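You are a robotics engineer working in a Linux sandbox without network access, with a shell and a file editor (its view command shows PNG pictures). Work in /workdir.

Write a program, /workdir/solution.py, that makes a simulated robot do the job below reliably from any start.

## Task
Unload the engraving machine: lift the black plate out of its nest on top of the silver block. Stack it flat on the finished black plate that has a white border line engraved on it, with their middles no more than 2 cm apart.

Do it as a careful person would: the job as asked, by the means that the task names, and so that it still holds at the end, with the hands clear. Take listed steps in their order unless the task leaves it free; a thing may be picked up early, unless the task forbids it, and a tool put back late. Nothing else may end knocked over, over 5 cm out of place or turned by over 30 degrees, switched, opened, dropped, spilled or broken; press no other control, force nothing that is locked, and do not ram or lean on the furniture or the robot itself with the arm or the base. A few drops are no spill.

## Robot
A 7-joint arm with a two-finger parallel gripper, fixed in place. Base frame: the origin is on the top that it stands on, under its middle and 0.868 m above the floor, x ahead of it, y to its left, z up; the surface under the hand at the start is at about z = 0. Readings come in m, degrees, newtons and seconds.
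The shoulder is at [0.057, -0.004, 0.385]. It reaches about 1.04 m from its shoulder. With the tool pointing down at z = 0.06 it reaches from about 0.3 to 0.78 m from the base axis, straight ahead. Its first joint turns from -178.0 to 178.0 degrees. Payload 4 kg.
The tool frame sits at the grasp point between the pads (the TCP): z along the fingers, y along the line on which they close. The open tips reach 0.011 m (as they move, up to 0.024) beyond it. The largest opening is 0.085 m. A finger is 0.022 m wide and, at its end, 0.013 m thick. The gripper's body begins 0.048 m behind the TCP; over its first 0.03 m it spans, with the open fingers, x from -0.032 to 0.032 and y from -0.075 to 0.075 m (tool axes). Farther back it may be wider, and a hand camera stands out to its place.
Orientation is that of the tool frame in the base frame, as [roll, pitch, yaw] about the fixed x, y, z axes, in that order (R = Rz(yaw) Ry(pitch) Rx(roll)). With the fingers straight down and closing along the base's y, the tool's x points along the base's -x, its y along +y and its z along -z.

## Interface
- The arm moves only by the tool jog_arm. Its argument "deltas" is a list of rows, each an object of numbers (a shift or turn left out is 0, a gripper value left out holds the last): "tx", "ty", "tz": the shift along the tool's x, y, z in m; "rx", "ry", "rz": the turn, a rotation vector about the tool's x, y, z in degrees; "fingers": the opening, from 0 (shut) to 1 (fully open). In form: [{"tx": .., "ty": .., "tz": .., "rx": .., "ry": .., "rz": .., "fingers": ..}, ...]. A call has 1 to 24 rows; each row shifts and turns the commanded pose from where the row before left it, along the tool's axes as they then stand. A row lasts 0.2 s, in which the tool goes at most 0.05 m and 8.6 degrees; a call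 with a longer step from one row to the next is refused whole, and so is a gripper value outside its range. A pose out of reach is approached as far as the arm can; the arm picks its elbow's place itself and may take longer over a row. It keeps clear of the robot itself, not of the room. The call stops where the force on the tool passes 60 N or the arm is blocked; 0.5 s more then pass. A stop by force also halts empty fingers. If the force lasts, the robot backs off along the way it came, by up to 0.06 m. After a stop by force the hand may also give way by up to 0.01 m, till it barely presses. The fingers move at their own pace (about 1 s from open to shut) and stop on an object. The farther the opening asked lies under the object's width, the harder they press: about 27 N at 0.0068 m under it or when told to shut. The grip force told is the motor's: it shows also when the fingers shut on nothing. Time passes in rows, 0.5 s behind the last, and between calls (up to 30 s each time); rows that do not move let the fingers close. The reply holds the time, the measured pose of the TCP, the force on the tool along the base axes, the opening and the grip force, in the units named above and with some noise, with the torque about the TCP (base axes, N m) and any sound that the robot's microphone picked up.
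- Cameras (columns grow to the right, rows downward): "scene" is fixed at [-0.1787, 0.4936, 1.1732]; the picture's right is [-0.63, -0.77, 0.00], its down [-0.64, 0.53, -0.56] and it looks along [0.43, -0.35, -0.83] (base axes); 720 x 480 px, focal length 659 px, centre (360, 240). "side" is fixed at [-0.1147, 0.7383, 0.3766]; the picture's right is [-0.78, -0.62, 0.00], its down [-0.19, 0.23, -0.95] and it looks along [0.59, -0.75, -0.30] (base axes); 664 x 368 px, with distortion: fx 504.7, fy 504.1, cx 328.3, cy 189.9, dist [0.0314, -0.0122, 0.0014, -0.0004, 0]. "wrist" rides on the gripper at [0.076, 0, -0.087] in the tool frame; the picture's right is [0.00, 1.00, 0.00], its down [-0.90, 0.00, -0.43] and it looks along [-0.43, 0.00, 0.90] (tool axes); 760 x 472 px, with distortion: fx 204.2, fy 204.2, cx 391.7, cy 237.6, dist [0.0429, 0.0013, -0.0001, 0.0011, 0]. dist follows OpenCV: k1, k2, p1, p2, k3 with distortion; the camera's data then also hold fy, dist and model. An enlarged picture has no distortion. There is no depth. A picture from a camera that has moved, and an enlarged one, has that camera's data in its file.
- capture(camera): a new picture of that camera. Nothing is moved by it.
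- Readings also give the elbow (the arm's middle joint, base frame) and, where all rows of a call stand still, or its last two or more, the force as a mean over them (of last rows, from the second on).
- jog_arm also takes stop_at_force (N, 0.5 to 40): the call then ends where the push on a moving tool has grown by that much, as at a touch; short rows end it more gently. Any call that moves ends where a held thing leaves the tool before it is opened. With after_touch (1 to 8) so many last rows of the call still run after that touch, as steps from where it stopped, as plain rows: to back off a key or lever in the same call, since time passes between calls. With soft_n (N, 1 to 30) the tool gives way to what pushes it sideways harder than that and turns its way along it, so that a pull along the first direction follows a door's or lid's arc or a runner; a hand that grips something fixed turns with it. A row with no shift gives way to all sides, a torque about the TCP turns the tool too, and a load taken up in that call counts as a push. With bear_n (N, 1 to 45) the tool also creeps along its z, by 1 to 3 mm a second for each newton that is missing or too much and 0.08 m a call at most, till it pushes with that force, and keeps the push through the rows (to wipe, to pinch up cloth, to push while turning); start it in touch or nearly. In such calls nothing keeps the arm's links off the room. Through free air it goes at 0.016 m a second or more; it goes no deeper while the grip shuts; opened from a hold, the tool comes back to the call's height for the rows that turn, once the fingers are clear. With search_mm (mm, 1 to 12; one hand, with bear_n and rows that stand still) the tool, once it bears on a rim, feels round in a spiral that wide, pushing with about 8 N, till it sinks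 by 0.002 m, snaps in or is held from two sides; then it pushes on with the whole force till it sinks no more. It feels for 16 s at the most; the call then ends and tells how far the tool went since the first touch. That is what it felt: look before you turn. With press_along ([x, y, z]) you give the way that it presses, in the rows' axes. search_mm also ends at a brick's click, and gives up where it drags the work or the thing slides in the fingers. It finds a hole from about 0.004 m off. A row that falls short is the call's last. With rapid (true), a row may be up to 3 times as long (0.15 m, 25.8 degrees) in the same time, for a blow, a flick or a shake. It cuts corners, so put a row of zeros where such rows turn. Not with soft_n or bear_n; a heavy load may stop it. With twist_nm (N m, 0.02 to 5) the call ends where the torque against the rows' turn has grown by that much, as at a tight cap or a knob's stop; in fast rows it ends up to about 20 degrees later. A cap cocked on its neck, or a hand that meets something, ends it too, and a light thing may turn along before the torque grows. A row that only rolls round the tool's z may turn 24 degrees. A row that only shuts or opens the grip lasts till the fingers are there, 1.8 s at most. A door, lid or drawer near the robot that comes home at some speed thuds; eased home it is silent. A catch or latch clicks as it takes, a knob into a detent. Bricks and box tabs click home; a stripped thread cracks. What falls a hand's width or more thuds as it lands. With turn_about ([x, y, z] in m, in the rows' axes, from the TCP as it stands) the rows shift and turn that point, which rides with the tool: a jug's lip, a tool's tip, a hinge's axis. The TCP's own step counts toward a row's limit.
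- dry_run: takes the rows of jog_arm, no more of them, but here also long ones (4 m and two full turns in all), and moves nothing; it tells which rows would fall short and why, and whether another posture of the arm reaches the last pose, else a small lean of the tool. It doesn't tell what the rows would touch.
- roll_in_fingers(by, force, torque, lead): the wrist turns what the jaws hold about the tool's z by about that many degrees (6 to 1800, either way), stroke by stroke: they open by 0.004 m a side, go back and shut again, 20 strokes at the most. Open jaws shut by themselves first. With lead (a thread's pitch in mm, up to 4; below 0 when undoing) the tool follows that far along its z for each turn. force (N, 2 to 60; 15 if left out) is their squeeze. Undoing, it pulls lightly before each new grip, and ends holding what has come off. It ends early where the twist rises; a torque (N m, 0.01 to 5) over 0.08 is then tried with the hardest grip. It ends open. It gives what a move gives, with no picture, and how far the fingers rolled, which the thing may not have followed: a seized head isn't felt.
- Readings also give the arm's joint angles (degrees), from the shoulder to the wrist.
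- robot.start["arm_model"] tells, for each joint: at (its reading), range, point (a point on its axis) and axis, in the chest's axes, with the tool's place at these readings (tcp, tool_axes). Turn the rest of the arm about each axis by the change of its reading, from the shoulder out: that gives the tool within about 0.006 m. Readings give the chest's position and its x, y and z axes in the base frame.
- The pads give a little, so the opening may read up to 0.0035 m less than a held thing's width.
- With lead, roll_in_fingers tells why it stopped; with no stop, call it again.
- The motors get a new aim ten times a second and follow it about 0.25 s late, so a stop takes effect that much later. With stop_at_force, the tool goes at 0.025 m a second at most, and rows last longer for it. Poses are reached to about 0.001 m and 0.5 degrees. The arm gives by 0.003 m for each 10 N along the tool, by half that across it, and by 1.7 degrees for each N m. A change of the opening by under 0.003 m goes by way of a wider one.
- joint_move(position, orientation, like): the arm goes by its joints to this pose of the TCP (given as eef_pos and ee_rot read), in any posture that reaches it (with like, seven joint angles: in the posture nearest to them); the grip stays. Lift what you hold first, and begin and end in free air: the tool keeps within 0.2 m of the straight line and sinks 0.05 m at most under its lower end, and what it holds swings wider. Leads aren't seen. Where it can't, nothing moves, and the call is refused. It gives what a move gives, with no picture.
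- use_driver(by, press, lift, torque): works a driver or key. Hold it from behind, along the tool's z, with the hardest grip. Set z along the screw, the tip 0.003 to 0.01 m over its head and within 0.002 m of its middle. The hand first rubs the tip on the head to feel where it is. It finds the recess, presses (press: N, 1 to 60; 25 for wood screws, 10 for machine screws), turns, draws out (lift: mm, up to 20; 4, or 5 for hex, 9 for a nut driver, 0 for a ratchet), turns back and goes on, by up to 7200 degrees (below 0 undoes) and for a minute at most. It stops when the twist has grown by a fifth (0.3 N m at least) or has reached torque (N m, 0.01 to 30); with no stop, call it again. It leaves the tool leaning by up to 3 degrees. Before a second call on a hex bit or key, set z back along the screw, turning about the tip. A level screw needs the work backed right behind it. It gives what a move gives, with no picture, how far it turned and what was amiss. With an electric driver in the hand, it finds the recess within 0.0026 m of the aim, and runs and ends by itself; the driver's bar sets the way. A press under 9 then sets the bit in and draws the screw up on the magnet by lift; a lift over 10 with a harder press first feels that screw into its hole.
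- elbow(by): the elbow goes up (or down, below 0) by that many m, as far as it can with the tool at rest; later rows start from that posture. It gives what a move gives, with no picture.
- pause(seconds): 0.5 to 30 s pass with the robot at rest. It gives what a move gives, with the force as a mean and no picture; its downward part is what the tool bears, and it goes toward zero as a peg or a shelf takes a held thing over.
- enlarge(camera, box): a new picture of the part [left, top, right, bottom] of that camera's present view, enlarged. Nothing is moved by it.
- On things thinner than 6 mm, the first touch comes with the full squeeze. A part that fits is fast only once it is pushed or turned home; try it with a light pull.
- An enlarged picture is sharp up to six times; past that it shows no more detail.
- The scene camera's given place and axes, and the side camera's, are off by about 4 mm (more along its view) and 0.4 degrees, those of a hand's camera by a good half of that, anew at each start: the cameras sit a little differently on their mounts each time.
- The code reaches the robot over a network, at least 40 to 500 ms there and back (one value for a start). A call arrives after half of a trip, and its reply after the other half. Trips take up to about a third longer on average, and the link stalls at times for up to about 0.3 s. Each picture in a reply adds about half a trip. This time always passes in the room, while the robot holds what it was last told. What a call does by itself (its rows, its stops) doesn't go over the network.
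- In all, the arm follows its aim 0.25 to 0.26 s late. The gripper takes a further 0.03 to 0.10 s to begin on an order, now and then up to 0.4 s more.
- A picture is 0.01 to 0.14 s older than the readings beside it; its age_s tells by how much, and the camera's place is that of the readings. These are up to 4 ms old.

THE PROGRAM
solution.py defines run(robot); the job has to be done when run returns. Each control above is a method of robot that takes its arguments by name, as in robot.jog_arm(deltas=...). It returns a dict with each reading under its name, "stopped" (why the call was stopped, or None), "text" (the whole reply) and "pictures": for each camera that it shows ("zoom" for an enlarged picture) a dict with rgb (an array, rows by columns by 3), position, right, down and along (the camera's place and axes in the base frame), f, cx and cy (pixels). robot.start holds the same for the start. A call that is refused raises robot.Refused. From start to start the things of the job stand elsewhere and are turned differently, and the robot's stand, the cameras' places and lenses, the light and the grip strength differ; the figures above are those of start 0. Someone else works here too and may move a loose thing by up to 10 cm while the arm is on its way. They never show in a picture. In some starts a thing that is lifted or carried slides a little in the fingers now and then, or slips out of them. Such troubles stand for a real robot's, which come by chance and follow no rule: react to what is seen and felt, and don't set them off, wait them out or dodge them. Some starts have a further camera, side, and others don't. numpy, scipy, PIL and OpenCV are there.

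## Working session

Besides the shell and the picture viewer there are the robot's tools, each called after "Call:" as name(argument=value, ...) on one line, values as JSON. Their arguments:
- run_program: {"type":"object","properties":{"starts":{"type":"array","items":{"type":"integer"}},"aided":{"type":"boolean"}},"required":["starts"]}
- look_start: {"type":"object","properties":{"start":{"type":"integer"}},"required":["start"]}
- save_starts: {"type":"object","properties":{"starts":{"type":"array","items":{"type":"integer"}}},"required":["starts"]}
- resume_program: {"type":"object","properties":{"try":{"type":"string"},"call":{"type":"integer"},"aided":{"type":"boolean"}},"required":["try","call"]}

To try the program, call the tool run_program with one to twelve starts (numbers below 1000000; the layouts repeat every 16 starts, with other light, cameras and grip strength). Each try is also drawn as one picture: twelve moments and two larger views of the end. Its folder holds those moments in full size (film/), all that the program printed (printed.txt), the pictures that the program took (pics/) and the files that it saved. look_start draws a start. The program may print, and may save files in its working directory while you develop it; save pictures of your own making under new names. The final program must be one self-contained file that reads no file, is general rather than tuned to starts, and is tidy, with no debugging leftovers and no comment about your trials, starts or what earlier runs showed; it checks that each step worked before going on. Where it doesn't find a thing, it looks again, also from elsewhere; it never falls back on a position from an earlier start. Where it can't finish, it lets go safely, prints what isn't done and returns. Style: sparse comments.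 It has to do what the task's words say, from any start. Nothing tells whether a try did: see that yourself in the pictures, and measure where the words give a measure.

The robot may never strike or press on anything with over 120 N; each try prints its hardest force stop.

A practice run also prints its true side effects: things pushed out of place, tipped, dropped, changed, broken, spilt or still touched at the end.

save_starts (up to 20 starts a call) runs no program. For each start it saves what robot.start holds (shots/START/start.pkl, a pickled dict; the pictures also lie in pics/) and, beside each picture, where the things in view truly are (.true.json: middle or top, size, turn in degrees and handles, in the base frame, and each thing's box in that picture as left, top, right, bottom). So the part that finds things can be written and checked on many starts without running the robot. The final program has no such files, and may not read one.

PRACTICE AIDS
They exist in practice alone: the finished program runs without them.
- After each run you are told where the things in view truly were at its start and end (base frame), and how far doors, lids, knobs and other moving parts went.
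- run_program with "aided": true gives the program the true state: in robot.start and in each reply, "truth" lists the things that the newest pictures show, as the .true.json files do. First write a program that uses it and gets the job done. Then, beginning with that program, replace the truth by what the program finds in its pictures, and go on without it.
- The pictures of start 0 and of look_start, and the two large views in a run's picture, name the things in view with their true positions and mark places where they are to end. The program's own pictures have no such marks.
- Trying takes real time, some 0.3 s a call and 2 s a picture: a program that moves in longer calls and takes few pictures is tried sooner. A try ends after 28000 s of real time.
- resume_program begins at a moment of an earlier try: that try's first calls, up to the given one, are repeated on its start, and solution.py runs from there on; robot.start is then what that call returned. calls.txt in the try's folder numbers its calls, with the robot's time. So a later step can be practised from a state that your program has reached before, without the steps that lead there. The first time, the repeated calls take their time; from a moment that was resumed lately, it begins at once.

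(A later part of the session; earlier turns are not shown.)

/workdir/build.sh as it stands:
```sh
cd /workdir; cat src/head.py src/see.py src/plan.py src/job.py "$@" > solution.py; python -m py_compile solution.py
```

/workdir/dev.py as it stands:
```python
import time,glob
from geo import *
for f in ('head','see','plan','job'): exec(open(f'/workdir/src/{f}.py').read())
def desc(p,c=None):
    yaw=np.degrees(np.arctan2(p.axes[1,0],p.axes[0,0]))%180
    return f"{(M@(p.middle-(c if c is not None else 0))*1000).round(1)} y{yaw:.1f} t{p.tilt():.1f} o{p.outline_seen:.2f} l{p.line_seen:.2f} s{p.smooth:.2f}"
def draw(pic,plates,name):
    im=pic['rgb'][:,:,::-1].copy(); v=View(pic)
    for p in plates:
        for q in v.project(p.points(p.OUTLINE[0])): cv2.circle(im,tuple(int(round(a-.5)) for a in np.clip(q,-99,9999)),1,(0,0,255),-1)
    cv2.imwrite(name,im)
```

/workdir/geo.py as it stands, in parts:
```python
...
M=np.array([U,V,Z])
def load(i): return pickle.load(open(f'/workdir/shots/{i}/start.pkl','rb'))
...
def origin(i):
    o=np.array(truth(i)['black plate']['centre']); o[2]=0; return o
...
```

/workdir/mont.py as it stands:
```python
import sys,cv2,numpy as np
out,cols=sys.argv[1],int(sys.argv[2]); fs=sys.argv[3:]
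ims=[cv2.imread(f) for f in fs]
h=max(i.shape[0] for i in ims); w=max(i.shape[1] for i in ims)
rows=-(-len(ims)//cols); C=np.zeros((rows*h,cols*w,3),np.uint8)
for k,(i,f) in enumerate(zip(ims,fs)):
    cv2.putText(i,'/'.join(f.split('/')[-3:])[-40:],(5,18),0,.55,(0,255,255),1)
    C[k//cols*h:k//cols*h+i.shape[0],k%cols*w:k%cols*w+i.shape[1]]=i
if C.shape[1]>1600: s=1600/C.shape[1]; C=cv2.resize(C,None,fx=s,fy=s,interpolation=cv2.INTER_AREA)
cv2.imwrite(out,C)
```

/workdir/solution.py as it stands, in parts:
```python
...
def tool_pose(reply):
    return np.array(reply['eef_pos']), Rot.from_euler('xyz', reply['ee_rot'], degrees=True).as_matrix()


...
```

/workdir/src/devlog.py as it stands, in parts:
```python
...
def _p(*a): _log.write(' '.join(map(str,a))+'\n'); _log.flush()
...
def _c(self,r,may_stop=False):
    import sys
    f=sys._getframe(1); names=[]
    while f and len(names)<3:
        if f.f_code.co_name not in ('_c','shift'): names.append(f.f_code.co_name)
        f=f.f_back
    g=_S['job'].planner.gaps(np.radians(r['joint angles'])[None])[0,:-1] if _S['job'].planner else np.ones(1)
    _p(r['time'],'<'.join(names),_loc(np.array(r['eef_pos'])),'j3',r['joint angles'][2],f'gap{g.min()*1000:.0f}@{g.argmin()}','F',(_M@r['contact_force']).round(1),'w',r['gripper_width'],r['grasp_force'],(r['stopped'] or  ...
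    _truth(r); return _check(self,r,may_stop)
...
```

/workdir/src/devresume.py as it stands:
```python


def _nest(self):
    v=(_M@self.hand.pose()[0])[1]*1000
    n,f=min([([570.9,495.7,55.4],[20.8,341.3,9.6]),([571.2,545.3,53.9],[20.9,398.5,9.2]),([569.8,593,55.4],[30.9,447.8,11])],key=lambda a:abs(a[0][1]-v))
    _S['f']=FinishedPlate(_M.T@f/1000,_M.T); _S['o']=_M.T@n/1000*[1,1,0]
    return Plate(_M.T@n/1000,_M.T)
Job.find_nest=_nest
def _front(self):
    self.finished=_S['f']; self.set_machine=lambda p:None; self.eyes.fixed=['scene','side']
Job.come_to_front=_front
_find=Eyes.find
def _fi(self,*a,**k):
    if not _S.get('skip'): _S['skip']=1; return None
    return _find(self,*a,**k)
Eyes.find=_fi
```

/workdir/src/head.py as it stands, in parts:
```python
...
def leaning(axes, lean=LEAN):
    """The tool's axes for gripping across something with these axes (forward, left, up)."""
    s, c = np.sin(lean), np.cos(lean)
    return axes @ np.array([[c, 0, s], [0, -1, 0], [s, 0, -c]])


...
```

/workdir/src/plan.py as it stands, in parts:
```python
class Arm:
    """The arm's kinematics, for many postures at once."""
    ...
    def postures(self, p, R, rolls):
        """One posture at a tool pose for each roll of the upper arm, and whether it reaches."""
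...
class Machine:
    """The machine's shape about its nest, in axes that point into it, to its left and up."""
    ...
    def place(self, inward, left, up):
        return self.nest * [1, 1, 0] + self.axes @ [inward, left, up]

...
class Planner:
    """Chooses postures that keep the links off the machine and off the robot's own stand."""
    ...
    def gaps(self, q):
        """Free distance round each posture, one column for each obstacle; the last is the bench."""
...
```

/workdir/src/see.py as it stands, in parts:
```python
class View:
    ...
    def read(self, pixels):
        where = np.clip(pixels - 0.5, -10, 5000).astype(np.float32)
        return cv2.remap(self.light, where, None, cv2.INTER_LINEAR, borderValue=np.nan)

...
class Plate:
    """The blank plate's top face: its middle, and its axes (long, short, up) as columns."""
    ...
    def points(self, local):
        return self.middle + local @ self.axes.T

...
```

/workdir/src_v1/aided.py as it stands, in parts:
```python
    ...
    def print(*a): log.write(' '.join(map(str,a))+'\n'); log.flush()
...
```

```bash
cd /workdir; cut -c1-150 runs/015_start14/log.txt | head -48
```

```text
      TRUE black plate [ 0.  0. 45.] -132.0 140
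      TRUE engraved plate [-258.8 -158.4    8. ] -135.0 0
59.3 fingers<find_blank<do [-350.8    1.9   79.4] j3 78.9 gap38@10 F [ 0.3 -0.3 -0.7] w 0.0851 0.1  
      TRUE black plate [-287.4    1.4   10. ] -129.0 174
60.8 jog<travel<face [-351.2    1.   113.7] j3 82.2 gap37@10 F [-0.4 -0.7 -0.1] w 0.0851 0.0  
  view wrist
   fit Pla [-101.1    7.    17.6] y33.2 t8.7 o0.47 l0.00 s0.99
   fit Pla [  20.7 -219.    44.6] y43.6 t2.0 o0.12 l0.06 s1.00
   fit Pla [ 48.  213.7  35.7] y84.6 t25.0 o0.42 l0.00 s1.00
   fit Pla [-154.3  -77.2   70.4] y136.4 t4.9 o0.32 l0.00 s1.00
  view wrist
  view wrist
   fit Pla [-287.1    0.3    6. ] y141.0 t9.1 o0.72 l0.00 s1.00
   fit Pla [-287.2    0.6    5.9] y141.4 t9.2 o0.70 l0.00 s1.00
   fit Pla [-300.    72.4   38.8] y29.6 t44.0 o0.19 l0.09 s0.98
   fit Pla [-296.1   81.4   14.7] y40.5 t39.4 o0.29 l0.00 s1.00
  view wrist
   fit Pla [-287.2    0.7    5.9] y141.5 t9.3 o0.74 l0.00 s1.00
68.5 fingers<feel_face<pick [-351.1    1.3  113.7] j3 82.2 gap37@10 F [-0.1 -0.5 -0.4] w 0.0345 0.0  
70.1 fingers<find_blank<do [-351.1    1.3  113.7] j3 82.2 gap37@10 F [ 0.1  0.2 -0.2] w 0.0852 0.1  
  view wrist
   fit Pla [-287.2    0.3    6. ] y141.0 t9.1 o0.71 l0.00 s1.00
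   fit Pla [-287.2    0.6    5.9] y141.4 t9.2 o0.71 l0.00 s1.00
   fit Pla [-300.8   71.3   43.3] y28.6 t45.0 o0.20 l0.10 s0.99
   fit Pla [-295.7   81.7   12.5] y40.8 t39.2 o0.30 l0.00 s1.00
  view wrist
   fit Pla [-287.2    0.7    5.8] y141.5 t9.3 o0.74 l0.00 s1.00
74.7 fingers<feel_face<pick [-351.1    1.3  113.7] j3 82.2 gap37@10 F [ 0.3 -1.1 -0.3] w 0.0337 0.0  
76.4 fingers<find_blank<do [-351.1    1.3  113.7] j3 82.2 gap37@10 F [ 0.3  0.1 -0.2] w 0.0852 0.1  
  view wrist
   fit Pla [-287.1    0.3    6. ] y141.0 t9.1 o0.71 l0.00 s1.00
   fit Pla [-287.1    0.4    5.9] y141.1 t9.2 o0.72 l0.00 s1.00
   fit Pla [-301.2   71.6   43.4] y29.1 t44.5 o0.20 l0.10 s0.99
   fit Pla [-296.3   81.4   15. ] y40.5 t39.4 o0.29 l0.00 s1.00
  view wrist
   fit Pla [-287.1    0.6    5.9] y141.5 t9.3 o0.76 l0.00 s1.00
81.0 fingers<feel_face<pick [-351.1    1.3  113.7] j3 82.2 gap37@10 F [-0.1 -0.3 -0.4] w 0.0344 0.0  
82.5 fingers<find_blank<do [-351.1    1.3  113.7] j3 82.2 gap37@10 F [0.1 0.1 1.2] w 0.0851 0.1  
  view wrist
   fit Pla [-287.2    0.3    6. ] y141.0 t9.1 o0.72 l0.00 s1.00
   fit Pla [-287.1    0.6    5.9] y141.5 t9.2 o0.75 l0.00 s1.00
   fit Pla [-300.5   71.8   42.6] y28.9 t44.7 o0.21 l0.10 s0.98
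   fit Pla [-296.1   81.4   14.5] y40.4 t39.5 o0.29 l0.00 s1.00
  view wrist
   fit Pla [-287.2    0.7    5.9] y141.6 t9.3 o0.73 l0.00 s1.00
87.0 fingers<feel_face<pick [-351.1    1.3  113.7] j3 82.2 gap37@10 F [ 0.1 -0.4 -0.2] w 0.0347 0.0  
88.6 fingers<find_blank<do [-351.1    1.3  113.7] j3 82.2 gap37@10 F [-0.1  0.3  0.4] w 0.0855 0.1  
  view wrist
```

```bash
cd /workdir; python - <<'E'
s=open('src/devlog.py').read()
s=s.replace("'j3',r['joint angles'][2]","'j',np.array(r['joint angles'])[[2,4,5,6]].round().astype(int)")
open('src/devlog.py','w').write(s)
E
python - <<'E'
from dev import *
s=load(14); arm=Arm(s); m=Machine(Plate(origin(14)+[0,0,.056],M.T)); pl=Planner(arm,m); print(np.degrees(pl.inner_roll))
for u,z in (-.351,.08),(-.351,.114),(-.28,.114),(-.21,.114):
    q,ok=arm.postures(m.place(u,0,z),leaning(m.axes),pl.ROLLS[12:24]); g=pl.gaps(q)[:,:-1]
    print(u,z,' '.join(f"{np.degrees(a[[2,4,5,6]]).round().astype(int)}{'' if o else '!'}{b.min()*1000:.0f}" for a,o,b in list(zip(q,ok,g))[::2]))
E
P=runs/015_start14/pics; python mont.py /tmp/m.png 2 $(ls $P/*_wrist.png | sed -n 3p) $(ls $P/*_zoom.png | sed -n 5p)
```

```text
80.0
-0.351 0.08 [  40   19   25 -118]80 [ 50  -6  24 -95]67 [ 60 -32  28 -73]54 [ 70 -51  35 -57]44 [ 80 -64  46 -47]37 [ 90 -74  57 -42]35
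-0.351 0.114 [  40   22   28 -117]80 [ 50   0  26 -97]67 [ 60 -24  29 -76]55 [ 70 -44  35 -59]45 [ 80 -58  44 -48]38 [ 90 -69  55 -41]35
-0.28 0.114 [  40   29   22 -117]98 [ 50   1  20 -92]89 [ 60 -29  22 -65]78 [ 70 -51  30 -47]69 [ 80 -65  40 -36]62 [ 90 -75  51 -31]59
-0.21 0.114 [  40   34   18 -116]92 [ 50   0  15 -85]90 [ 60 -36  19 -53]95 [ 70 -59  27 -34]90 [ 80 -72  37 -26]85 [ 90 -81  49 -22]83
```

View /tmp/m.png

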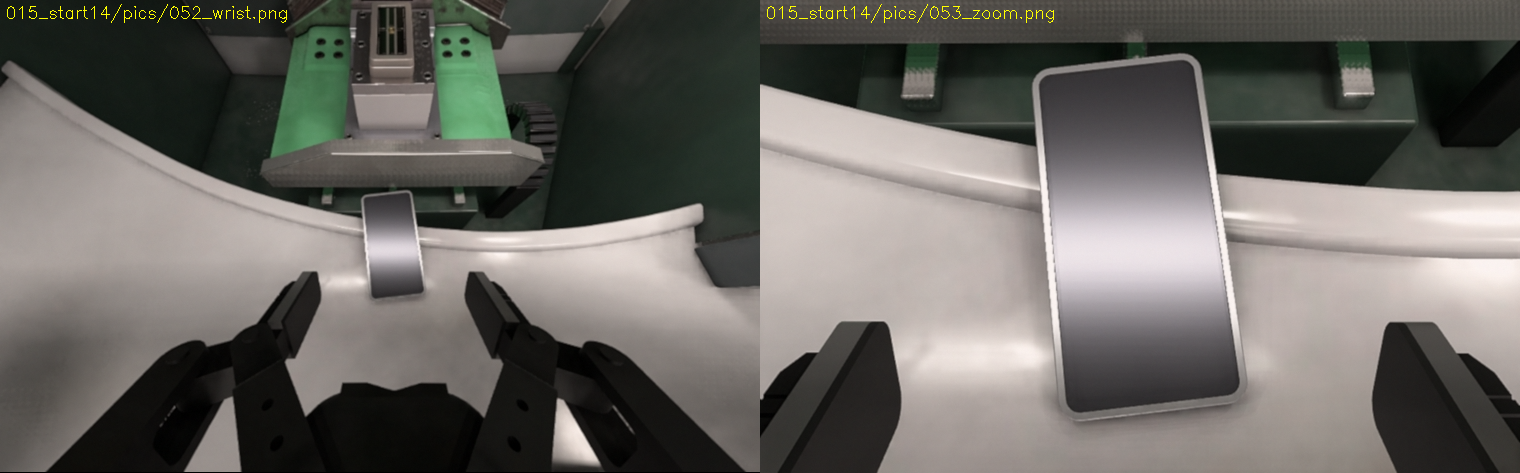

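```bash
cd /workdir; python - <<'E'
from dev import *
for i in 0,14,33:
    s=load(i); m=s['arm_model']; p,R=tool_pose(s)
    print(np.array(m['tcp'])+s['chest position']-p, np.abs(np.array(m['tool_axes']).T-R).max(), np.abs(np.array(m['tool_axes'])-R).max(), np.array(m['at'])-s['joint angles'])
E
grep -n "arm_model" runs/013_start19/solution.py runs/013_start19/*.txt | cut -c1-200 | head -5
```

```text
[0.0004 0.     0.0001] 0.00010000000000012247 0.00010000000000012247 [ 0.04 -0.04  0.04 -0.02  0.05 -0.05  0.02]
[-0.0001 -0.0001  0.    ] 0.00010000000000012247 0.00010000000000012247 [-0.04  0.02 -0.03 -0.01  0.02 -0.02  0.01]
[-0.0001  0.     -0.    ] 0.0008000000000001226 0.0008000000000001226 [ 0.04  0.02  0.03  0.    0.02 -0.02  0.  ]
runs/013_start19/solution.py:242:        model = start['arm_model']
runs/013_start19/solution.py:688:    arm=Arm(robot.start) if 'arm_model' in robot.start else None
```

```bash
cd /workdir; cat >> src/devresume.py <<'E'
_arm=Arm.__init__
def _ai(self,start):
    _arm(self,start); m=start['arm_model']; _p('model',m['at'],start['joint angles'],m['tcp'],m['tool_axes'])
    if np.abs(np.array(m['at'])-start['joint angles']).max()>1:
        self.tcp=np.array(m['tcp'])+start['chest position']; self.rot=np.array(m['tool_axes']).T
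        self.hand=np.linalg.norm(self.tcp-self.points[5])
Arm.__init__=_ai
E
sh build.sh src/devlog.py src/devresume.py
```

```text
(no output)
```

Call:
resume_program(try="014_start14", call=32, aided=true)

```text
start 14: the program ran to its end; ended at 256 s after 200 calls; force stops 0; side effects: plate tipped; picture: runs/016_start14/film.png
truly, at the start (base frame, m): black plate middle [0.755, -0.053, 0.053], turned -135.0 degrees; engraved plate middle [0.255, 0.227, 0.008], turned -135.0 degrees; outfeed tray middle [0.255, 0.227, 0.007], turned -135.0 degrees; pendant handwheel middle [0.566, 0.543, 0.197], turned to -0.0 degrees (shut 0.0, open 360.0); handwheel pendant middle [0.56, 0.546, 0.154], turned -139.0 degrees; axis knob middle [0.548, 0.575, 0.162], turned to -0.0 degrees (shut 0.0, open -135.0); step knob middle [0.526, 0.594, 0.133], turned to -0.0 degrees (shut 0.0, open -90.0); sliding guard middle [0.6, 0.239, 0.679], slid to 0.45 (shut 0.0, open 0.45); pendant cord middle [0.744, 0.548, 0.197]
truly, at the end (base frame, m): black plate middle [0.256, 0.235, 0.015], turned -119.0 degrees; engraved plate middle [0.254, 0.224, 0.008], turned -136.0 degrees; outfeed tray middle [0.255, 0.227, 0.007], turned -135.0 degrees
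truly, parts that move: pendant handwheel turns from 0 (shut) to 360 (open) degrees: -0 at the start, -0 to -0 on the way, -0 at the end; axis knob turns from 0 (shut) to -135 (open) degrees: -0 at the start, -0 to -0 on the way, -0 at the end; step knob turns from 0 (shut) to -90 (open) degrees: -0 at the start, -0 to -0 on the way, -0 at the end; sliding guard slides from 0 (shut) to 450 (open) mm: 450 at the start, 450 to 450 on the way, 450 at the end; machine table slides from 0 (shut) to 228 (open) mm: -0 at the start, -0 to -0 on the way, -0 at the end; spindle head slides from 0 (shut) to 60 (open) mm: -0 at the start, -0 to -0 on the way, -0 at the end; spindle nose turns from 0 (shut) to 360 (open) degrees: 0 at the start, 0 to 0 on the way, 0 at the end
Trying again: the fingers did not close on the plate
Trying again: the plate slipped in the fingers
Trying again: the fingers did not close on the plate
Trying again: the arm has no room to get there
Trying again: the arm has no room to get there
Trying again: the arm has no room to get there
Trying again: the arm has no room to get there
Trying again: the arm has no room to get there
Trying again: the arm has no room to get there
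Not done: the plate is not stacked on the finished plate, because too many steps went wrong.
```

```bash
cd /workdir; cat > short.sh <<'E'
# compact log: drops travel steps and weak fits
grep -v "swing<\|  view\| o0\.[0-4]" $1/log.txt | sed 's/<do//; s/<deliver//; s/stopped in row \([0-9]*\): \(.\{14\}\).*/STOP\1 \2/; s/j \[[^]]*\]//' | tr -s ' ' | cut -c1-130
E
sh short.sh runs/016_start14 | head -112
```

```text
model [33.06, 24.92, -6.73, 99.59, 3.42, 55.68, 138.91] [92.6, 92.6, 79.1, 104.7, -63.0, 44.6, -48.8] [0.4024, 0.2677, -0.1044] [[
 TRUE black plate [ 0. 0. 45.] -132.0 140
 TRUE engraved plate [-258.8 -158.4 8. ] -135.0 0
59.6 fingers<find_blank [-350.8 1.9 79.3] gap38@10 F [ 0.3 -0.3 -0.7] w 0.0851 0.1 
 TRUE black plate [-285.2 2.1 10. ] -130.0 174
61.0 jog<travel<face [-351.1 0.8 113.8] gap37@10 F [-0.4 -0.7 -0.1] w 0.0851 0.0 
 fit Pla [98.5 -2. 46.1] y48.5 t13.6 o0.50 l0.02 s1.00
 fit Pla [-16.8 145.1 67.3] y135.7 t1.4 o0.60 l0.05 s0.92
 fit Pla [-20.4 142.9 69.9] y135.0 t0.2 o0.57 l0.04 s0.92
 fit Pla [-276.6 2.6 4.3] y139.9 t5.6 o0.97 l0.00 s1.00
 fit Pla [-281.8 0.4 5. ] y139.9 t6.6 o0.87 l0.00 s1.00
88.7 fingers<feel_face<pick [-401.7 3. 79.9] gap78@10 F [-0.5 -0.4 0.8] w 0.0341 0.1 
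 TRUE black plate [-354.5 4.9 4. ] -130.0 180
93.7 jog<feel_face<pick [-291.4 0.3 37.5] gap98@10 F [ 0. -0.1 -1.2] w 0.0341 0.1 
96.8 touch<feel_face<pick [-290.3 0.4 29.5] gap98@10 F [ 0.6 -0.6 0.1] w 0.0341 0.7 STOP12 the force on t
97.7 jog<feel_face<pick [-291.2 -0.2 35.9] gap97@10 F [ 0.7 -0.8 -0.7] w 0.0341 0.0 
99.2 fingers<feel_face<pick [-290.6 0.5 35.5] gap98@10 F [ 0.3 -0. -0.3] w 0.0853 0.1 
100.5 jog<pick [-289.4 1.3 23.7] gap98@10 F [ 0. -0.1 -0.2] w 0.0853 0.0 
101.3 jog<pick [-288.7 -0.5 22.2] gap98@10 F [-0.2 -0.1 0.2] w 0.0853 0.1 
102.8 fingers<pick [-290.6 -3.4 27.8] gap99@10 F [-7.6 -6.4 14.7] w 0.049 5.6 
104.8 fingers<find_blank [-290.4 -3.5 28. ] gap99@10 F [-0.1 -0.1 -0.7] w 0.0849 0.1 
106.7 jog<travel<face [-288.7 -2.2 73. ] gap97@10 F [ 0.6 -1.4 0. ] w 0.0849 0.0 
 fit Pla [-349.1 5.2 -2.1] y140.0 t0.1 o0.94 l0.00 s1.00
 fit Pla [-350.7 3.7 -2.1] y140.0 t0.5 o0.92 l0.00 s1.00
117.4 fingers<feel_face<pick [-474.1 4.7 79.8] gap86@10 F [-0.1 0.1 0.2] w 0.0336 0.1 
121.6 jog<feel_face<pick [-357.3 3.3 31.9] gap99@10 F [-0.4 -0.4 -0.2] w 0.0336 0.0 
123.2 touch<feel_face<pick [-356.9 3.9 29. ] gap99@10 F [ 0.5 -0.2 -1. ] w 0.0336 0.1 STOP5 the force on t
 TRUE black plate [-355.2 4.2 4. ] -130.0 180
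124.2 jog<feel_face<pick [-355.4 3.6 36.3] gap99@10 F [-0.4 0.1 -0.4] w 0.0336 0.1 
 TRUE black plate [-353.1 3.5 10. ] -130.0 180
125.7 fingers<feel_face<pick [-356.3 3.4 36. ] gap100@10 F [-0.8 -0.6 0.1] w 0.0851 0.0 
 TRUE black plate [-360.2 -7.8 4. ] -132.0 180
127.1 jog<pick [-355.9 2.9 23.2] gap99@10 F [-0.7 0.1 -0.7] w 0.0851 0.0 
128.0 jog<pick [-356. 3.3 21.4] gap99@10 F [-0.6 0.3 -0.6] w 0.0851 0.2 
129.5 fingers<pick [-356. 3.2 21.5] gap99@10 F [-0.6 -0.1 0.7] w 0.0599 45.0 
 TRUE black plate [-360.2 2.1 4. ] -129.0 180
130.9 lift<pick [-354.9 5.2 41.7] gap100@10 F [-0.4 0.4 0.8] w 0.0564 1.2 
 TRUE black plate [-357.4 3.5 4. ] -130.0 180
 gripped [-353.9 3.1 -1.9] y140.0 t2.9 o0.57 l0.02 s1.00 guess [-349.6 5.7 18.1]
132.8 touch<put_down<lift [-355.1 5.2 41.3] gap100@10 F [0.6 0.1 0.3] w 0.0469 0.1 STOP1 the held thing
135.4 fingers<find_blank [-355.1 5.2 41.3] gap100@10 F [-0.8 0.3 -0.7] w 0.0853 0.0 
136.9 jog<travel<face [-355.4 4.3 81.3] gap101@10 F [-0.9 -0.8 -0.9] w 0.0853 0.1 
 fit Pla [-351.5 4.6 -2.1] y140.2 t0.1 o0.94 l0.00 s1.00
 fit Pla [-352.9 2.7 -2.2] y140.2 t0.6 o0.93 l0.00 s1.00
146.4 fingers<feel_face<pick [-476.6 4.5 79.6] gap91@10 F [ 0.1 0.1 -0.2] w 0.0339 0.0 
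150.7 jog<feel_face<pick [-358.3 2. 31.6] gap99@10 F [-0.2 -0.6 0.6] w 0.0339 0.0 
152.6 touch<feel_face<pick [-359.1 2.4 29. ] gap99@10 F [ 0.1 0.2 -0.3] w 0.0336 0.0 STOP6 the force on t
 TRUE black plate [-357.4 2.1 4. ] -130.0 180
153.4 jog<feel_face<pick [-358.2 3. 35.5] gap99@10 F [-0.1 -0.1 -0.7] w 0.0336 0.1 
 TRUE black plate [-356.6 2.8 10. ] -130.0 180
154.9 fingers<feel_face<pick [-358.7 3. 36.6] gap99@10 F [-0.2 -0.5 -0.6] w 0.0849 0.1 
 TRUE black plate [-367.3 13.4 4. ] -128.0 180
156.6 jog<pick [-358.6 2.5 22.3] gap99@10 F [ 0.4 -0.4 0.6] w 0.0849 0.0 
157.4 jog<pick [-357.5 2.1 21.6] gap98@10 F [ 0.7 -0.8 -0.5] w 0.0849 0.0 
158.9 fingers<pick [-357.6 1.9 21.7] gap98@10 F [ 0.6 0.1 -0.1] w 0.0604 44.8 
 TRUE black plate [-365.8 2.1 4. ] -132.0 180
160.4 lift<pick [-357. 0.6 40.4] gap98@10 F [-0.6 -0.1 -0.8] w 0.0604 44.7 
 TRUE black plate [-365.1 -0. 22. ] -132.0 180
 gripped None guess [-352.3 1. 16.5]
163.1 jog<travel<look_at_finished [-356.7 1.2 72.8] gap99@10 F [ 0.6 -0.1 -1. ] w 0.0604 44.4 
 TRUE black plate [-364.4 0.7 55. ] -132.0 180
 TRUE black plate [-425.9 -8.5 55. ] -134.0 180
 TRUE black plate [-486. -19.1 55. ] -135.0 180
 TRUE black plate [-546.9 -29. 54. ] -135.0 175
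 TRUE black plate [-607. -39.6 53. ] -136.0 176
 fit Fin [-551.4 -156.9 9.9] y135.0 t0.1 o1.00 l1.00 s1.00
 TRUE black plate [-586.5 -98.3 52. ] -136.0 176
 TRUE black plate [-563.8 -156.3 49. ] -136.0 175
175.3 jog<place [-535. -158.1 62.4] gap58@10 F [-0.7 0.1 0.1] w 0.06 44.4 
 TRUE black plate [-549.7 -159.1 48. ] -131.0 162
176.2 jog<place [-534.6 -156.9 61. ] gap58@10 F [ 0.4 0.3 -0.9] w 0.06 45.7 
 TRUE black plate [-549. -158.4 46. ] -131.0 162
180.6 touch<put_down<place [-534.3 -157.1 47.7] gap56@10 F [-0.1 0.7 0.6] w 0.06 44.9 STOP19 the force on t
 TRUE black plate [-549. -158.4 33. ] -131.0 162
181.5 jog<put_down<place [-534.9 -156.9 49.1] gap59@10 F [ 0.9 -0.4 -0.7] w 0.06 44.8 
 TRUE black plate [-549.7 -157.7 34. ] -132.0 162
182.7 fingers<put_down<place [-535. -156.7 49.1] gap59@10 F [-0.1 0. -0.6] w 0.0854 0.0 
 TRUE black plate [-551.8 -158.4 15. ] -131.0 180
184.2 jog<put_down<place [-535.2 -158.2 87.9] gap63@10 F [-0.1 0. 0.1] w 0.0854 0.0 
185.1 fingers<find_blank [-535.2 -158.1 87.8] gap63@10 F [0.1 0.4 0.1] w 0.0854 0.0 
 fit Pla [-548.1 -159.5 9.1] y138.7 t1.0 o0.93 l0.00 s1.00
 fit Pla [-548. -159.5 9. ] y138.7 t1.0 o0.94 l0.00 s1.00
 fit Fin [-581.5 -158.4 63.4] y138.7 t0.4 o0.66 l0.54 s0.93
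 fit Fin [-581.5 -158.4 63.4] y138.7 t0.4 o0.67 l0.51 s0.92
195.5 fingers<feel_face<pick [-676.3 -157.1 80. ] gap33@10 F [-0.5 0.5 -0.7] w 0.0336 0.1 
200.3 jog<feel_face<pick [-552.4 -160.4 43.5] gap8@10 F [-0.1 0.6 0.5] w 0.0336 0.0 
202.3 touch<feel_face<pick [-553.1 -160. 39.6] gap2@10 F [-0.3 0.6 -0.2] w 0.0336 0.0 STOP7 the force on t
 TRUE black plate [-551.8 -159.8 14. ] -132.0 180
203.1 jog<feel_face<pick [-553.1 -160.1 46.5] gap2@10 F [-0.2 0.1 -1.2] w 0.0333 0.0 
 TRUE black plate [-551.8 -159.8 21. ] -132.0 180
204.6 fingers<feel_face<pick [-553.1 -160.1 47. ] gap2@10 F [ 0.1 -0.2 -0.1] w 0.0849 0.1 
 TRUE black plate [-562.4 -146.4 16. ] -129.0 179
206.1 jog<pick [-552.6 -160.3 34.4] gap2@10 F [ 0.6 -0.1 1.1] w 0.0849 0.0 
206.9 jog<pick [-554.6 -158.5 31.1] gap3@10 F [1.5 0.4 1.4] w 0.0851 1.5 
 TRUE black plate [-561.7 -144.3 23. ] -127.0 160
208.7 fingers<pick [-553.9 -159.9 37.5] gap-2@10 F [-0.8 0.1 1. ] w 0.0504 1.1 STOP1 the held thing
 TRUE black plate [-556.1 -151.3 15. ] -120.0 180
 TRUE engraved plate [-549.7 -157.7 8. ] -136.0 0
210.2 fingers<find_blank [-554. -159.3 37.8] gap-1@10 F [-0.7 0. 0.2] w 0.0849 0.0 
 TRUE black plate [-556.1 -148.5 15. ] -119.0 180
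211.8 jog<travel<face [-553.5 -159.4 80.1] gap-2@10 F [-0. -0.4 -0.3] w 0.0849 0.1 
 fit Pla [-552.6 -149.7 9.2] y151.4 t0.8 o0.91 l0.00 s1.00
 fit Pla [-552.6 -149.8 9.2] y151.3 t0.8 o0.90 l0.00 s1.00
 fit Fin [-585.3 -150.3 63.9] y151.4 t0.3 o0.68 l0.53 s0.93
220.7 fingers<feel_face<pick [-676.8 -156.9 79.8] gap29@10 F [ 0.4 -0.6 0.3] w 0.0344 0.1 
222.3 fingers<find_blank [-677.2 -156.8 80. ] gap29@10 F [ 0.6 -0.1 -1.1] w 0.0853 0.1 
 fit Pla [-552.5 -149.7 9.1] y151.3 t0.8 o0.93 l0.00 s1.00
 fit Pla [-552.6 -149.8 9.3] y151.3 t0.9 o0.89 l0.00 s1.00
 fit Fin [-585.3 -150.1 63.7] y151.4 t0.2 o0.69 l0.54 s0.94
227.6 fingers<feel_face<pick [-677.2 -156.8 80. ] gap29@10 F [0.5 0.6 0.8] w 0.0339 0.0 
229.1 fingers<find_blank [-677.2 -156.8 80. ] gap29@10 F [-0.5 -0.5 0.9] w 0.0853 0.0 
 fit Pla [-552.5 -149.7 9.1] y151.4 t0.8 o0.93 l0.00 s1.00
```

```bash
cd /workdir; ls; wc -l src/*; cat src/head.py src/see.py
```

```text
__pycache__
build.sh
dev.py
geo.py
kin.py
mont.py
ov.py
pics
rel.sh
runs
short.sh
shots
solution.py
src
src_v1
start0
study.py
study2.py
sumrun.sh
t2.py
t3.py
tfit.py
thand.py
tmap.py
tmast.py
tnest.py
tocc.py
tpatch.py
tplan.py
tplan2.py
tplan3.py
troll.py
tsee.py
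tsee2.py
ttmp.py
tz2.py
tzoom.py
   73 src/aided.py
   73 src/aided2.py
   67 src/aided3.py
   59 src/arm.py
   44 src/devlog.py
   23 src/devresume.py
   77 src/fit.py
   60 src/head.py
  298 src/job.py
  195 src/plan.py
  264 src/see.py
 1233 total
"""Lifts the blank plate out of the engraving machine's nest and stacks it on the finished plate."""

from contextlib import suppress

import cv2
import numpy as np
from scipy.optimize import least_squares, minimize
from scipy.spatial.transform import Rotation as Rot, Slerp

UP = np.array([0.0, 0.0, 1.0])

# A plate: half sizes of its black face and of the engraved line, its width and its thickness.
FACE = np.array([0.0588, 0.0288])
BORDER = np.array([0.0485, 0.021])
WIDTH, THICKNESS = 0.06, 0.007

# Heights at which the faces are looked for; the true ones are then measured.
NEST_HEIGHT, TRAY_HEIGHT = 0.056, 0.011

# The tool leans forward to pass under the door.
LEAN = np.radians(45)

# The fingers' opening, and how far their tips then reach beyond the TCP.
FEELING, GRIPPING = 0.4, 0.56
TIPS = {FEELING: 0.023, GRIPPING: 0.0194}


class Mishap(Exception):
    """A step went wrong and can be tried again."""


class NoRoom(Mishap):
    """The arm cannot get to a pose without touching something."""


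class DeadEnd(Exception):
    """The job cannot be finished."""


def tool_pose(reply):
    return np.array(reply['eef_pos']), Rot.from_euler('xyz', reply['ee_rot'], degrees=True).as_matrix()


def turned(rotvec):
    return Rot.from_rotvec(rotvec).as_matrix()


def leaning(axes, lean=LEAN):
    """The tool's axes for gripping across something with these axes (forward, left, up)."""
    s, c = np.sin(lean), np.cos(lean)
    return axes @ np.array([[c, 0, s], [0, -1, 0], [s, 0, -c]])


def lowest_tip(rotation, normal, opening):
    """How far the fingers' corners reach past the TCP toward a face with this normal."""
    return np.abs(normal @ rotation) @ [0.011, 0, TIPS[opening]]


def apart(a, b):
    return np.linalg.norm((a - b)[:2])


class View:
    """A picture as log brightness, with its camera."""

    def __init__(self, picture):
        self.position = np.array(picture['position'])
        self.axes = np.array([picture['right'], picture['down'], picture['along']])
        self.focal = np.array([picture['f'], picture.get('fy', picture['f'])])
        self.middle = np.array([picture['cx'], picture['cy']])
        self.dist = picture.get('dist', np.zeros(5))
        self.size = np.array(picture['rgb'].shape[1::-1])
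        self.light = cv2.GaussianBlur(np.log(picture['rgb'].mean(2, dtype=np.float32) + 20), (0, 0), 0.7)

    def project(self, points):
        k1, k2, p1, p2, k3 = self.dist
        local = (points - self.position) @ self.axes.T
        xy = local[..., :2] / np.maximum(local[..., 2:], 1e-4)
        r2 = np.minimum((xy ** 2).sum(-1, keepdims=True), 6)
        scale = 1 + r2 * (k1 + r2 * (k2 + r2 * k3)) + 2 * (xy @ [p2, p1])[..., None]
        return (xy * scale + r2 * [p2, p1]) * self.focal + self.middle

    def read(self, pixels):
        where = np.clip(pixels - 0.5, -10, 5000).astype(np.float32)
        return cv2.remap(self.light, where, None, cv2.INTER_LINEAR, borderValue=np.nan)

    def box_round(self, points):
        pixels = self.project(points)
        low, high = pixels.min(0), pixels.max(0)
        size = self.size * np.clip(1.4 * ((high - low) / self.size).max(), 0.2, 0.9)
        corner = np.clip((low + high - size) / 2, 0, self.size - size)
        return [int(x) for x in (*corner, *(corner + size))]

    def rectangles(self, around, reach, count):
        """The likeliest level, plate-sized rectangles with a smooth inside, at the height of a point."""
        step, grain = 0.002, 0.03
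        n = int((reach + FACE[0]) / step)
        grid = around + step * np.stack(np.meshgrid(np.arange(-n, n + 1), np.arange(-n, n + 1), 0), -1)[:, :, 0]
        flat = cv2.GaussianBlur(self.read(self.project(grid)), (0, 0), 0.7)
        gx, gy = (np.nan_to_num(cv2.Sobel(flat, -1, *order, scale=1 / 8)) for order in ((1, 0), (0, 1)))
        energy = gx ** 2 + gy ** 2 + grain ** 2
        busy = np.where(np.isnan(flat), 1, 1 - grain ** 2 / energy).astype(np.float32)
        a, b = np.round(FACE / step).astype(int)
        best, yaws = np.full(flat.shape, -1, np.float32), np.zeros(flat.shape)
        canvas = (int(2.83 * n),) * 2
        for yaw in np.arange(0, 180, 4.0):
            turn = cv2.getRotationMatrix2D((n, n), yaw, 1) + [0, 0, canvas[0] // 2 - n]
            c, s = turn[0, :2]
            sides = []
            for slope, length, shift, axis in (c * gx + s * gy, (1, 2 * b - 4), a, 1), (c * gy - s * gx, (2 * a - 4, 1), b, 0):
                edge = cv2.warpAffine((slope * np.abs(slope) / energy).astype(np.float32), turn, canvas)
                for sign in 1, -1:
                    # Glare can make the face brighter than its ground, so a fall counts half as much as a rise.
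                    rise = cv2.dilate(np.maximum(sign * edge, -0.5 * sign * edge), np.ones((1, 3) if axis else (3, 1)))
                    sides.append(np.roll(cv2.blur(rise, length), -sign * shift, axis))
            inside = cv2.blur(cv2.warpAffine(busy, turn, canvas, borderValue=1), (2 * a - 15, 2 * b - 15))
            score = np.mean(np.sqrt(np.maximum(sides, 0)), 0) ** 2 - 0.7 * inside
            score = cv2.warpAffine(score, turn, flat.shape, flags=cv2.WARP_INVERSE_MAP)
            yaws[score > best] = np.radians(yaw)
            best = np.maximum(best, score)
        peaks = np.argwhere((best == cv2.dilate(best, np.ones((15, 15)))) & (best > 0.2))
        peaks = sorted(map(tuple, peaks), key=lambda k: -best[k])[:count]
        return [(grid[k], turned(yaws[k] * UP)) for k in peaks]

    def patches(self, around, reach):
        """Smooth four-sided patches near a point, each as the plate that would look so, however it leans."""
        slope = np.hypot(*np.gradient(self.light))
        corners = np.r_[FACE - 0.002, 0] * [(1, 1, 0), (1, -1, 0), (-1, -1, 0), (-1, 1, 0)]
        lens = np.c_[np.diag(np.r_[self.focal, 0])[:, :2], np.r_[self.middle - 0.5, 1]]
        for limit in 0.02, 0.035, 0.06:
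            for patch in cv2.findContours(np.uint8(slope < limit), cv2.RETR_LIST, cv2.CHAIN_APPROX_SIMPLE)[0]:
                hull = cv2.convexHull(patch)
                if len(hull) < 5 or cv2.contourArea(patch) < max(800, 0.8 * cv2.contourArea(hull)):
                    continue
                quad = cv2.approxPolyN(hull, 4).reshape(4, 2).astype(float)
                fits = [cv2.solvePnPGeneric(corners, np.roll(quad, k, 0), lens, np.array(self.dist), flags=cv2.SOLVEPNP_SQPNP)
                        for k in (0, 1)]
                count, turn, shift, miss = min(fits, key=lambda fit: fit[3][0, 0] if fit[0] else np.inf)
                if count and miss[0, 0] < 3:
                    middle, axes = self.position + shift[0][:, 0] @ self.axes, self.axes.T @ turned(turn[0][:, 0])
                    if np.linalg.norm(middle - around) < reach:
                        yield middle, axes


def rounded_rectangle(half, radius):
    """Points round it, and their outward normals."""
    a, b = half - radius
    quarter = [(s, b, np.pi / 2) for s in np.linspace(0.002, a, 14)] + [(a, s, 0) for s in np.linspace(0.002, b, 9)]
    x, y, angle = np.array(quarter + [(a, b, s) for s in np.radians([37, 45, 53])]).T
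    normals = np.c_[np.cos(angle), np.sin(angle), 0 * x]
    points = np.c_[x, y, 0 * x] + radius * normals
    mirrors = [(1, 1, 0), (-1, 1, 0), (-1, -1, 0), (1, -1, 0)]
    return np.vstack([points * m for m in mirrors]), np.vstack([normals * m for m in mirrors])


class Plate:
    """The blank plate's top face: its middle, and its axes (long, short, up) as columns."""

    OUTLINE = rounded_rectangle(FACE, 0.005)
    LINE = rounded_rectangle(BORDER, 0.006)

    # How far a guess's shifts and turns may be off, and how far from its outline an edge is sought.
    LEEWAY = np.array([0.05, 0.05, 0.012, 0.15, 0.15, 0.3])
    WIDEST = 0.016

    def __init__(self, middle, axes):
        self.middle, self.axes = middle, axes
        self.outline_seen = self.line_seen = self.smooth = 0.0

    @classmethod
    def guesses(cls, view, around, reach):
        return [cls(*pose) for pose in view.rectangles(around, reach, 4)]

    def points(self, local):
        return self.middle + local @ self.axes.T

    def moved(self, by):
        return type(self)(self.points(by[:3]), self.axes @ turned(by[3:]))

    def tilt(self):
        return np.degrees(np.arccos(min(self.axes[2, 2], 1)))

    def facing(self, forward):
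        """Its axes, with the long one on the side of this direction and a slight tilt taken as none."""
        axes = self.axes if self.axes[:, 0] @ forward > 0 else self.axes * [-1, -1, 1]
        return axes if self.tilt() > 3 else turned(np.arctan2(axes[1, 0], axes[0, 0]) * UP)

    def likeness(self):
        return self.outline_seen if self.line_seen < 0.15 and self.smooth > 0.96 else 0

    def edges(self, view, inside, outside):
        """Where the brightness first steps on the way out across the outline, in pixels from it."""
        points, normals = self.OUTLINE
        at = view.project(self.points(points))
        along = view.project(self.points(points + 1e-3 * np.cross(UP, normals))) - at
        along /= np.linalg.norm(along, axis=1, keepdims=True) + 1e-9
        across = along[:, ::-1] * [1, -1]
        scale = ((view.project(self.points(points + 1e-3 * normals)) - at) * across).sum(1, keepdims=True) / 1e-3
        across, scale = across * np.sign(scale), np.abs(scale)
        t = np.arange(-62, 62.1, 0.5)
        line = at[:, None] + t[:, None] * across[:, None]
        profile = np.mean([view.read(line + s * along[:, None]) for s in (-1.5, 0, 1.5)], 0)
        rise = np.nan_to_num(np.roll(profile, -2, 1) - np.roll(profile, 2, 1))
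        step = np.abs(rise)
        before, after = np.roll(step, 1, 1), np.roll(step, -1, 1)
        window = (t > -np.clip(inside * scale, 2, 60)) & (t < np.clip(outside * scale, 2, 60))
        strongest = (step * window).max(1, keepdims=True)
        peaks = window & (step >= before) & (step > after) & (step > np.maximum(0.05, 0.2 * strongest))
        first = np.arange(len(at)), peaks.argmax(1)
        offset = t[first[1]] + 0.25 * (after - before)[first] / np.maximum((2 * step - before - after)[first], 1e-6)
        return at, across, np.where(peaks.any(1), offset, np.nan), scale[:, 0], rise[first]

    def fitted(self, view):
        """The plate laid on the picture's edges."""
        by = np.zeros(6)
        for window in np.geomspace(self.WIDEST, 0.0015, 6):
            at, across, offset, scale, _ = self.moved(by).edges(view, window, window)
            seen = np.isfinite(offset)
            soft = np.maximum(0.7, 0.25 * window * scale[seen])

            def misfit(x):
                miss = ((view.project(self.moved(x).points(self.OUTLINE[0])) - at) * across).sum(1)[seen] - offset[seen]
                return np.r_[np.sign(miss) * soft * np.sqrt(np.log1p((miss / soft) ** 2)), 1.5 * x / self.LEEWAY]

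            by = least_squares(misfit, by, x_scale=self.LEEWAY, max_nfev=15).x
        plate = self.moved(by)
        plate.judge(view)
        return plate

    def judge(self, view):
        """Notes the shares of the outline and of the engraved line that show, and of the face that is smooth."""
        _, _, offset, scale, rise = self.edges(view, 0.005, 0.002)
        shown = np.abs(np.nan_to_num(offset, nan=99)) < np.maximum(0.8, 0.0005 * scale)
        self.outline_seen = np.mean(shown * np.where(rise > 0, 1, 0.7))
        points, normals = self.LINE
        crossings = points[:, None] + np.linspace(-0.0035, 0.0035, 15)[:, None] * normals[:, None]
        profile = view.read(view.project(self.points(crossings)))
        self.line_seen = np.mean(profile[:, 4:11].max(1) - profile[:, [0, -1]].max(1) > 0.06)
        grid = np.stack(np.meshgrid(np.linspace(-0.042, 0.042, 43), np.linspace(-0.016, 0.016, 17), 0), -1)[:, :, 0]
        face = view.read(view.project(self.points(grid)))
        self.smooth = np.mean(np.abs(cv2.Laplacian(face, -1))[1:-1, 1:-1] < 0.15)


class FinishedPlate(Plate):
    """It lies level, and the plain field within its engraved line serves as its outline."""

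    OUTLINE = rounded_rectangle(BORDER - 0.0007, 0.005)
    LEEWAY = np.array([0.05, 0.05, 0.012, 0.003, 0.003, 0.3])

    def likeness(self):
        return min(self.outline_seen, self.line_seen)


class FallenPlate(Plate):
    """It may lean any way."""

    LEEWAY = np.array([0.03, 0.03, 0.03, 0.5, 0.5, 0.3])
    WIDEST = 0.006

    @classmethod
    def guesses(cls, view, around, reach):
        plates = [cls(middle, axes).fitted(view) for middle, axes in view.patches(around, reach) if axes[2, 2] > 0.15]
        return sorted(plates, key=cls.likeness, reverse=True)[:2]


class GrippedPlate(Plate):
    """It can only slide and swing between the pads."""

    LEEWAY = np.array([0.02, 0.004, 0.02, 0.02, 0.4, 0.03])
    WIDEST = 0.006


def best(plates):
    return max(filter(None, plates), key=lambda plate: plate.likeness(), default=None)


def sure(plate):
    return plate is not None and plate.likeness() > 0.85


class Eyes:
    def __init__(self, robot):
        self.robot = robot
        self.fixed = [camera for camera in ('scene', 'side') if camera in robot.start['pictures']]

    def view(self, camera):
        return View(self.robot.capture(camera=camera)['pictures'][camera])

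    def close_up(self, camera, view, plate):
        box = view.box_round(plate.points(Plate.OUTLINE[0]))
        return View(self.robot.enlarge(camera=camera, box=box)['pictures']['zoom'])

    def confirm(self, camera, view, guess):
        """The guess as measured in an enlarged picture, or None if no such plate is there."""
        plate = guess.fitted(self.close_up(camera, view, guess))
        if plate.likeness() < 0.62 or abs(plate.middle[2] - guess.middle[2]) > 0.025:
            return None
        if camera in self.fixed:
            # From afar, the expected height tells the range better than the plate's size does.
            ray = plate.middle - view.position
            plate.middle = view.position + ray * (guess.middle[2] - view.position[2]) / ray[2]
        return plate

    def find(self, kind, cameras, around, reach, steepest=90):
        """The plate of this kind that these cameras show best near a point, or None."""
        found = None
        for camera in cameras:
            view = self.view(camera)
            for guess in kind.guesses(view, around, reach):
                plate = self.confirm(camera, view, guess)
                if plate and plate.tilt() < steepest:
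                    found = best([found, plate])
                if sure(found):
                    return found
        return found

    def gripped(self, expected):
        """The plate between the fingers, which may have sunk or swung there, or None. Only its far half shows."""
        guess = GrippedPlate(expected.middle, expected.axes)
        view = self.close_up('wrist', self.view('wrist'), guess)
        starts = [(0, 0), (0.005, -0.3), (0.005, 0.3), (0.018, 0)]
        fits = [guess.moved(np.array([0, 0, -sunk, 0, swung, 0])).fitted(view) for sunk, swung in starts]
        plate = max(fits, key=lambda fit: fit.outline_seen)
        return plate if plate.outline_seen > 0.38 else None
```

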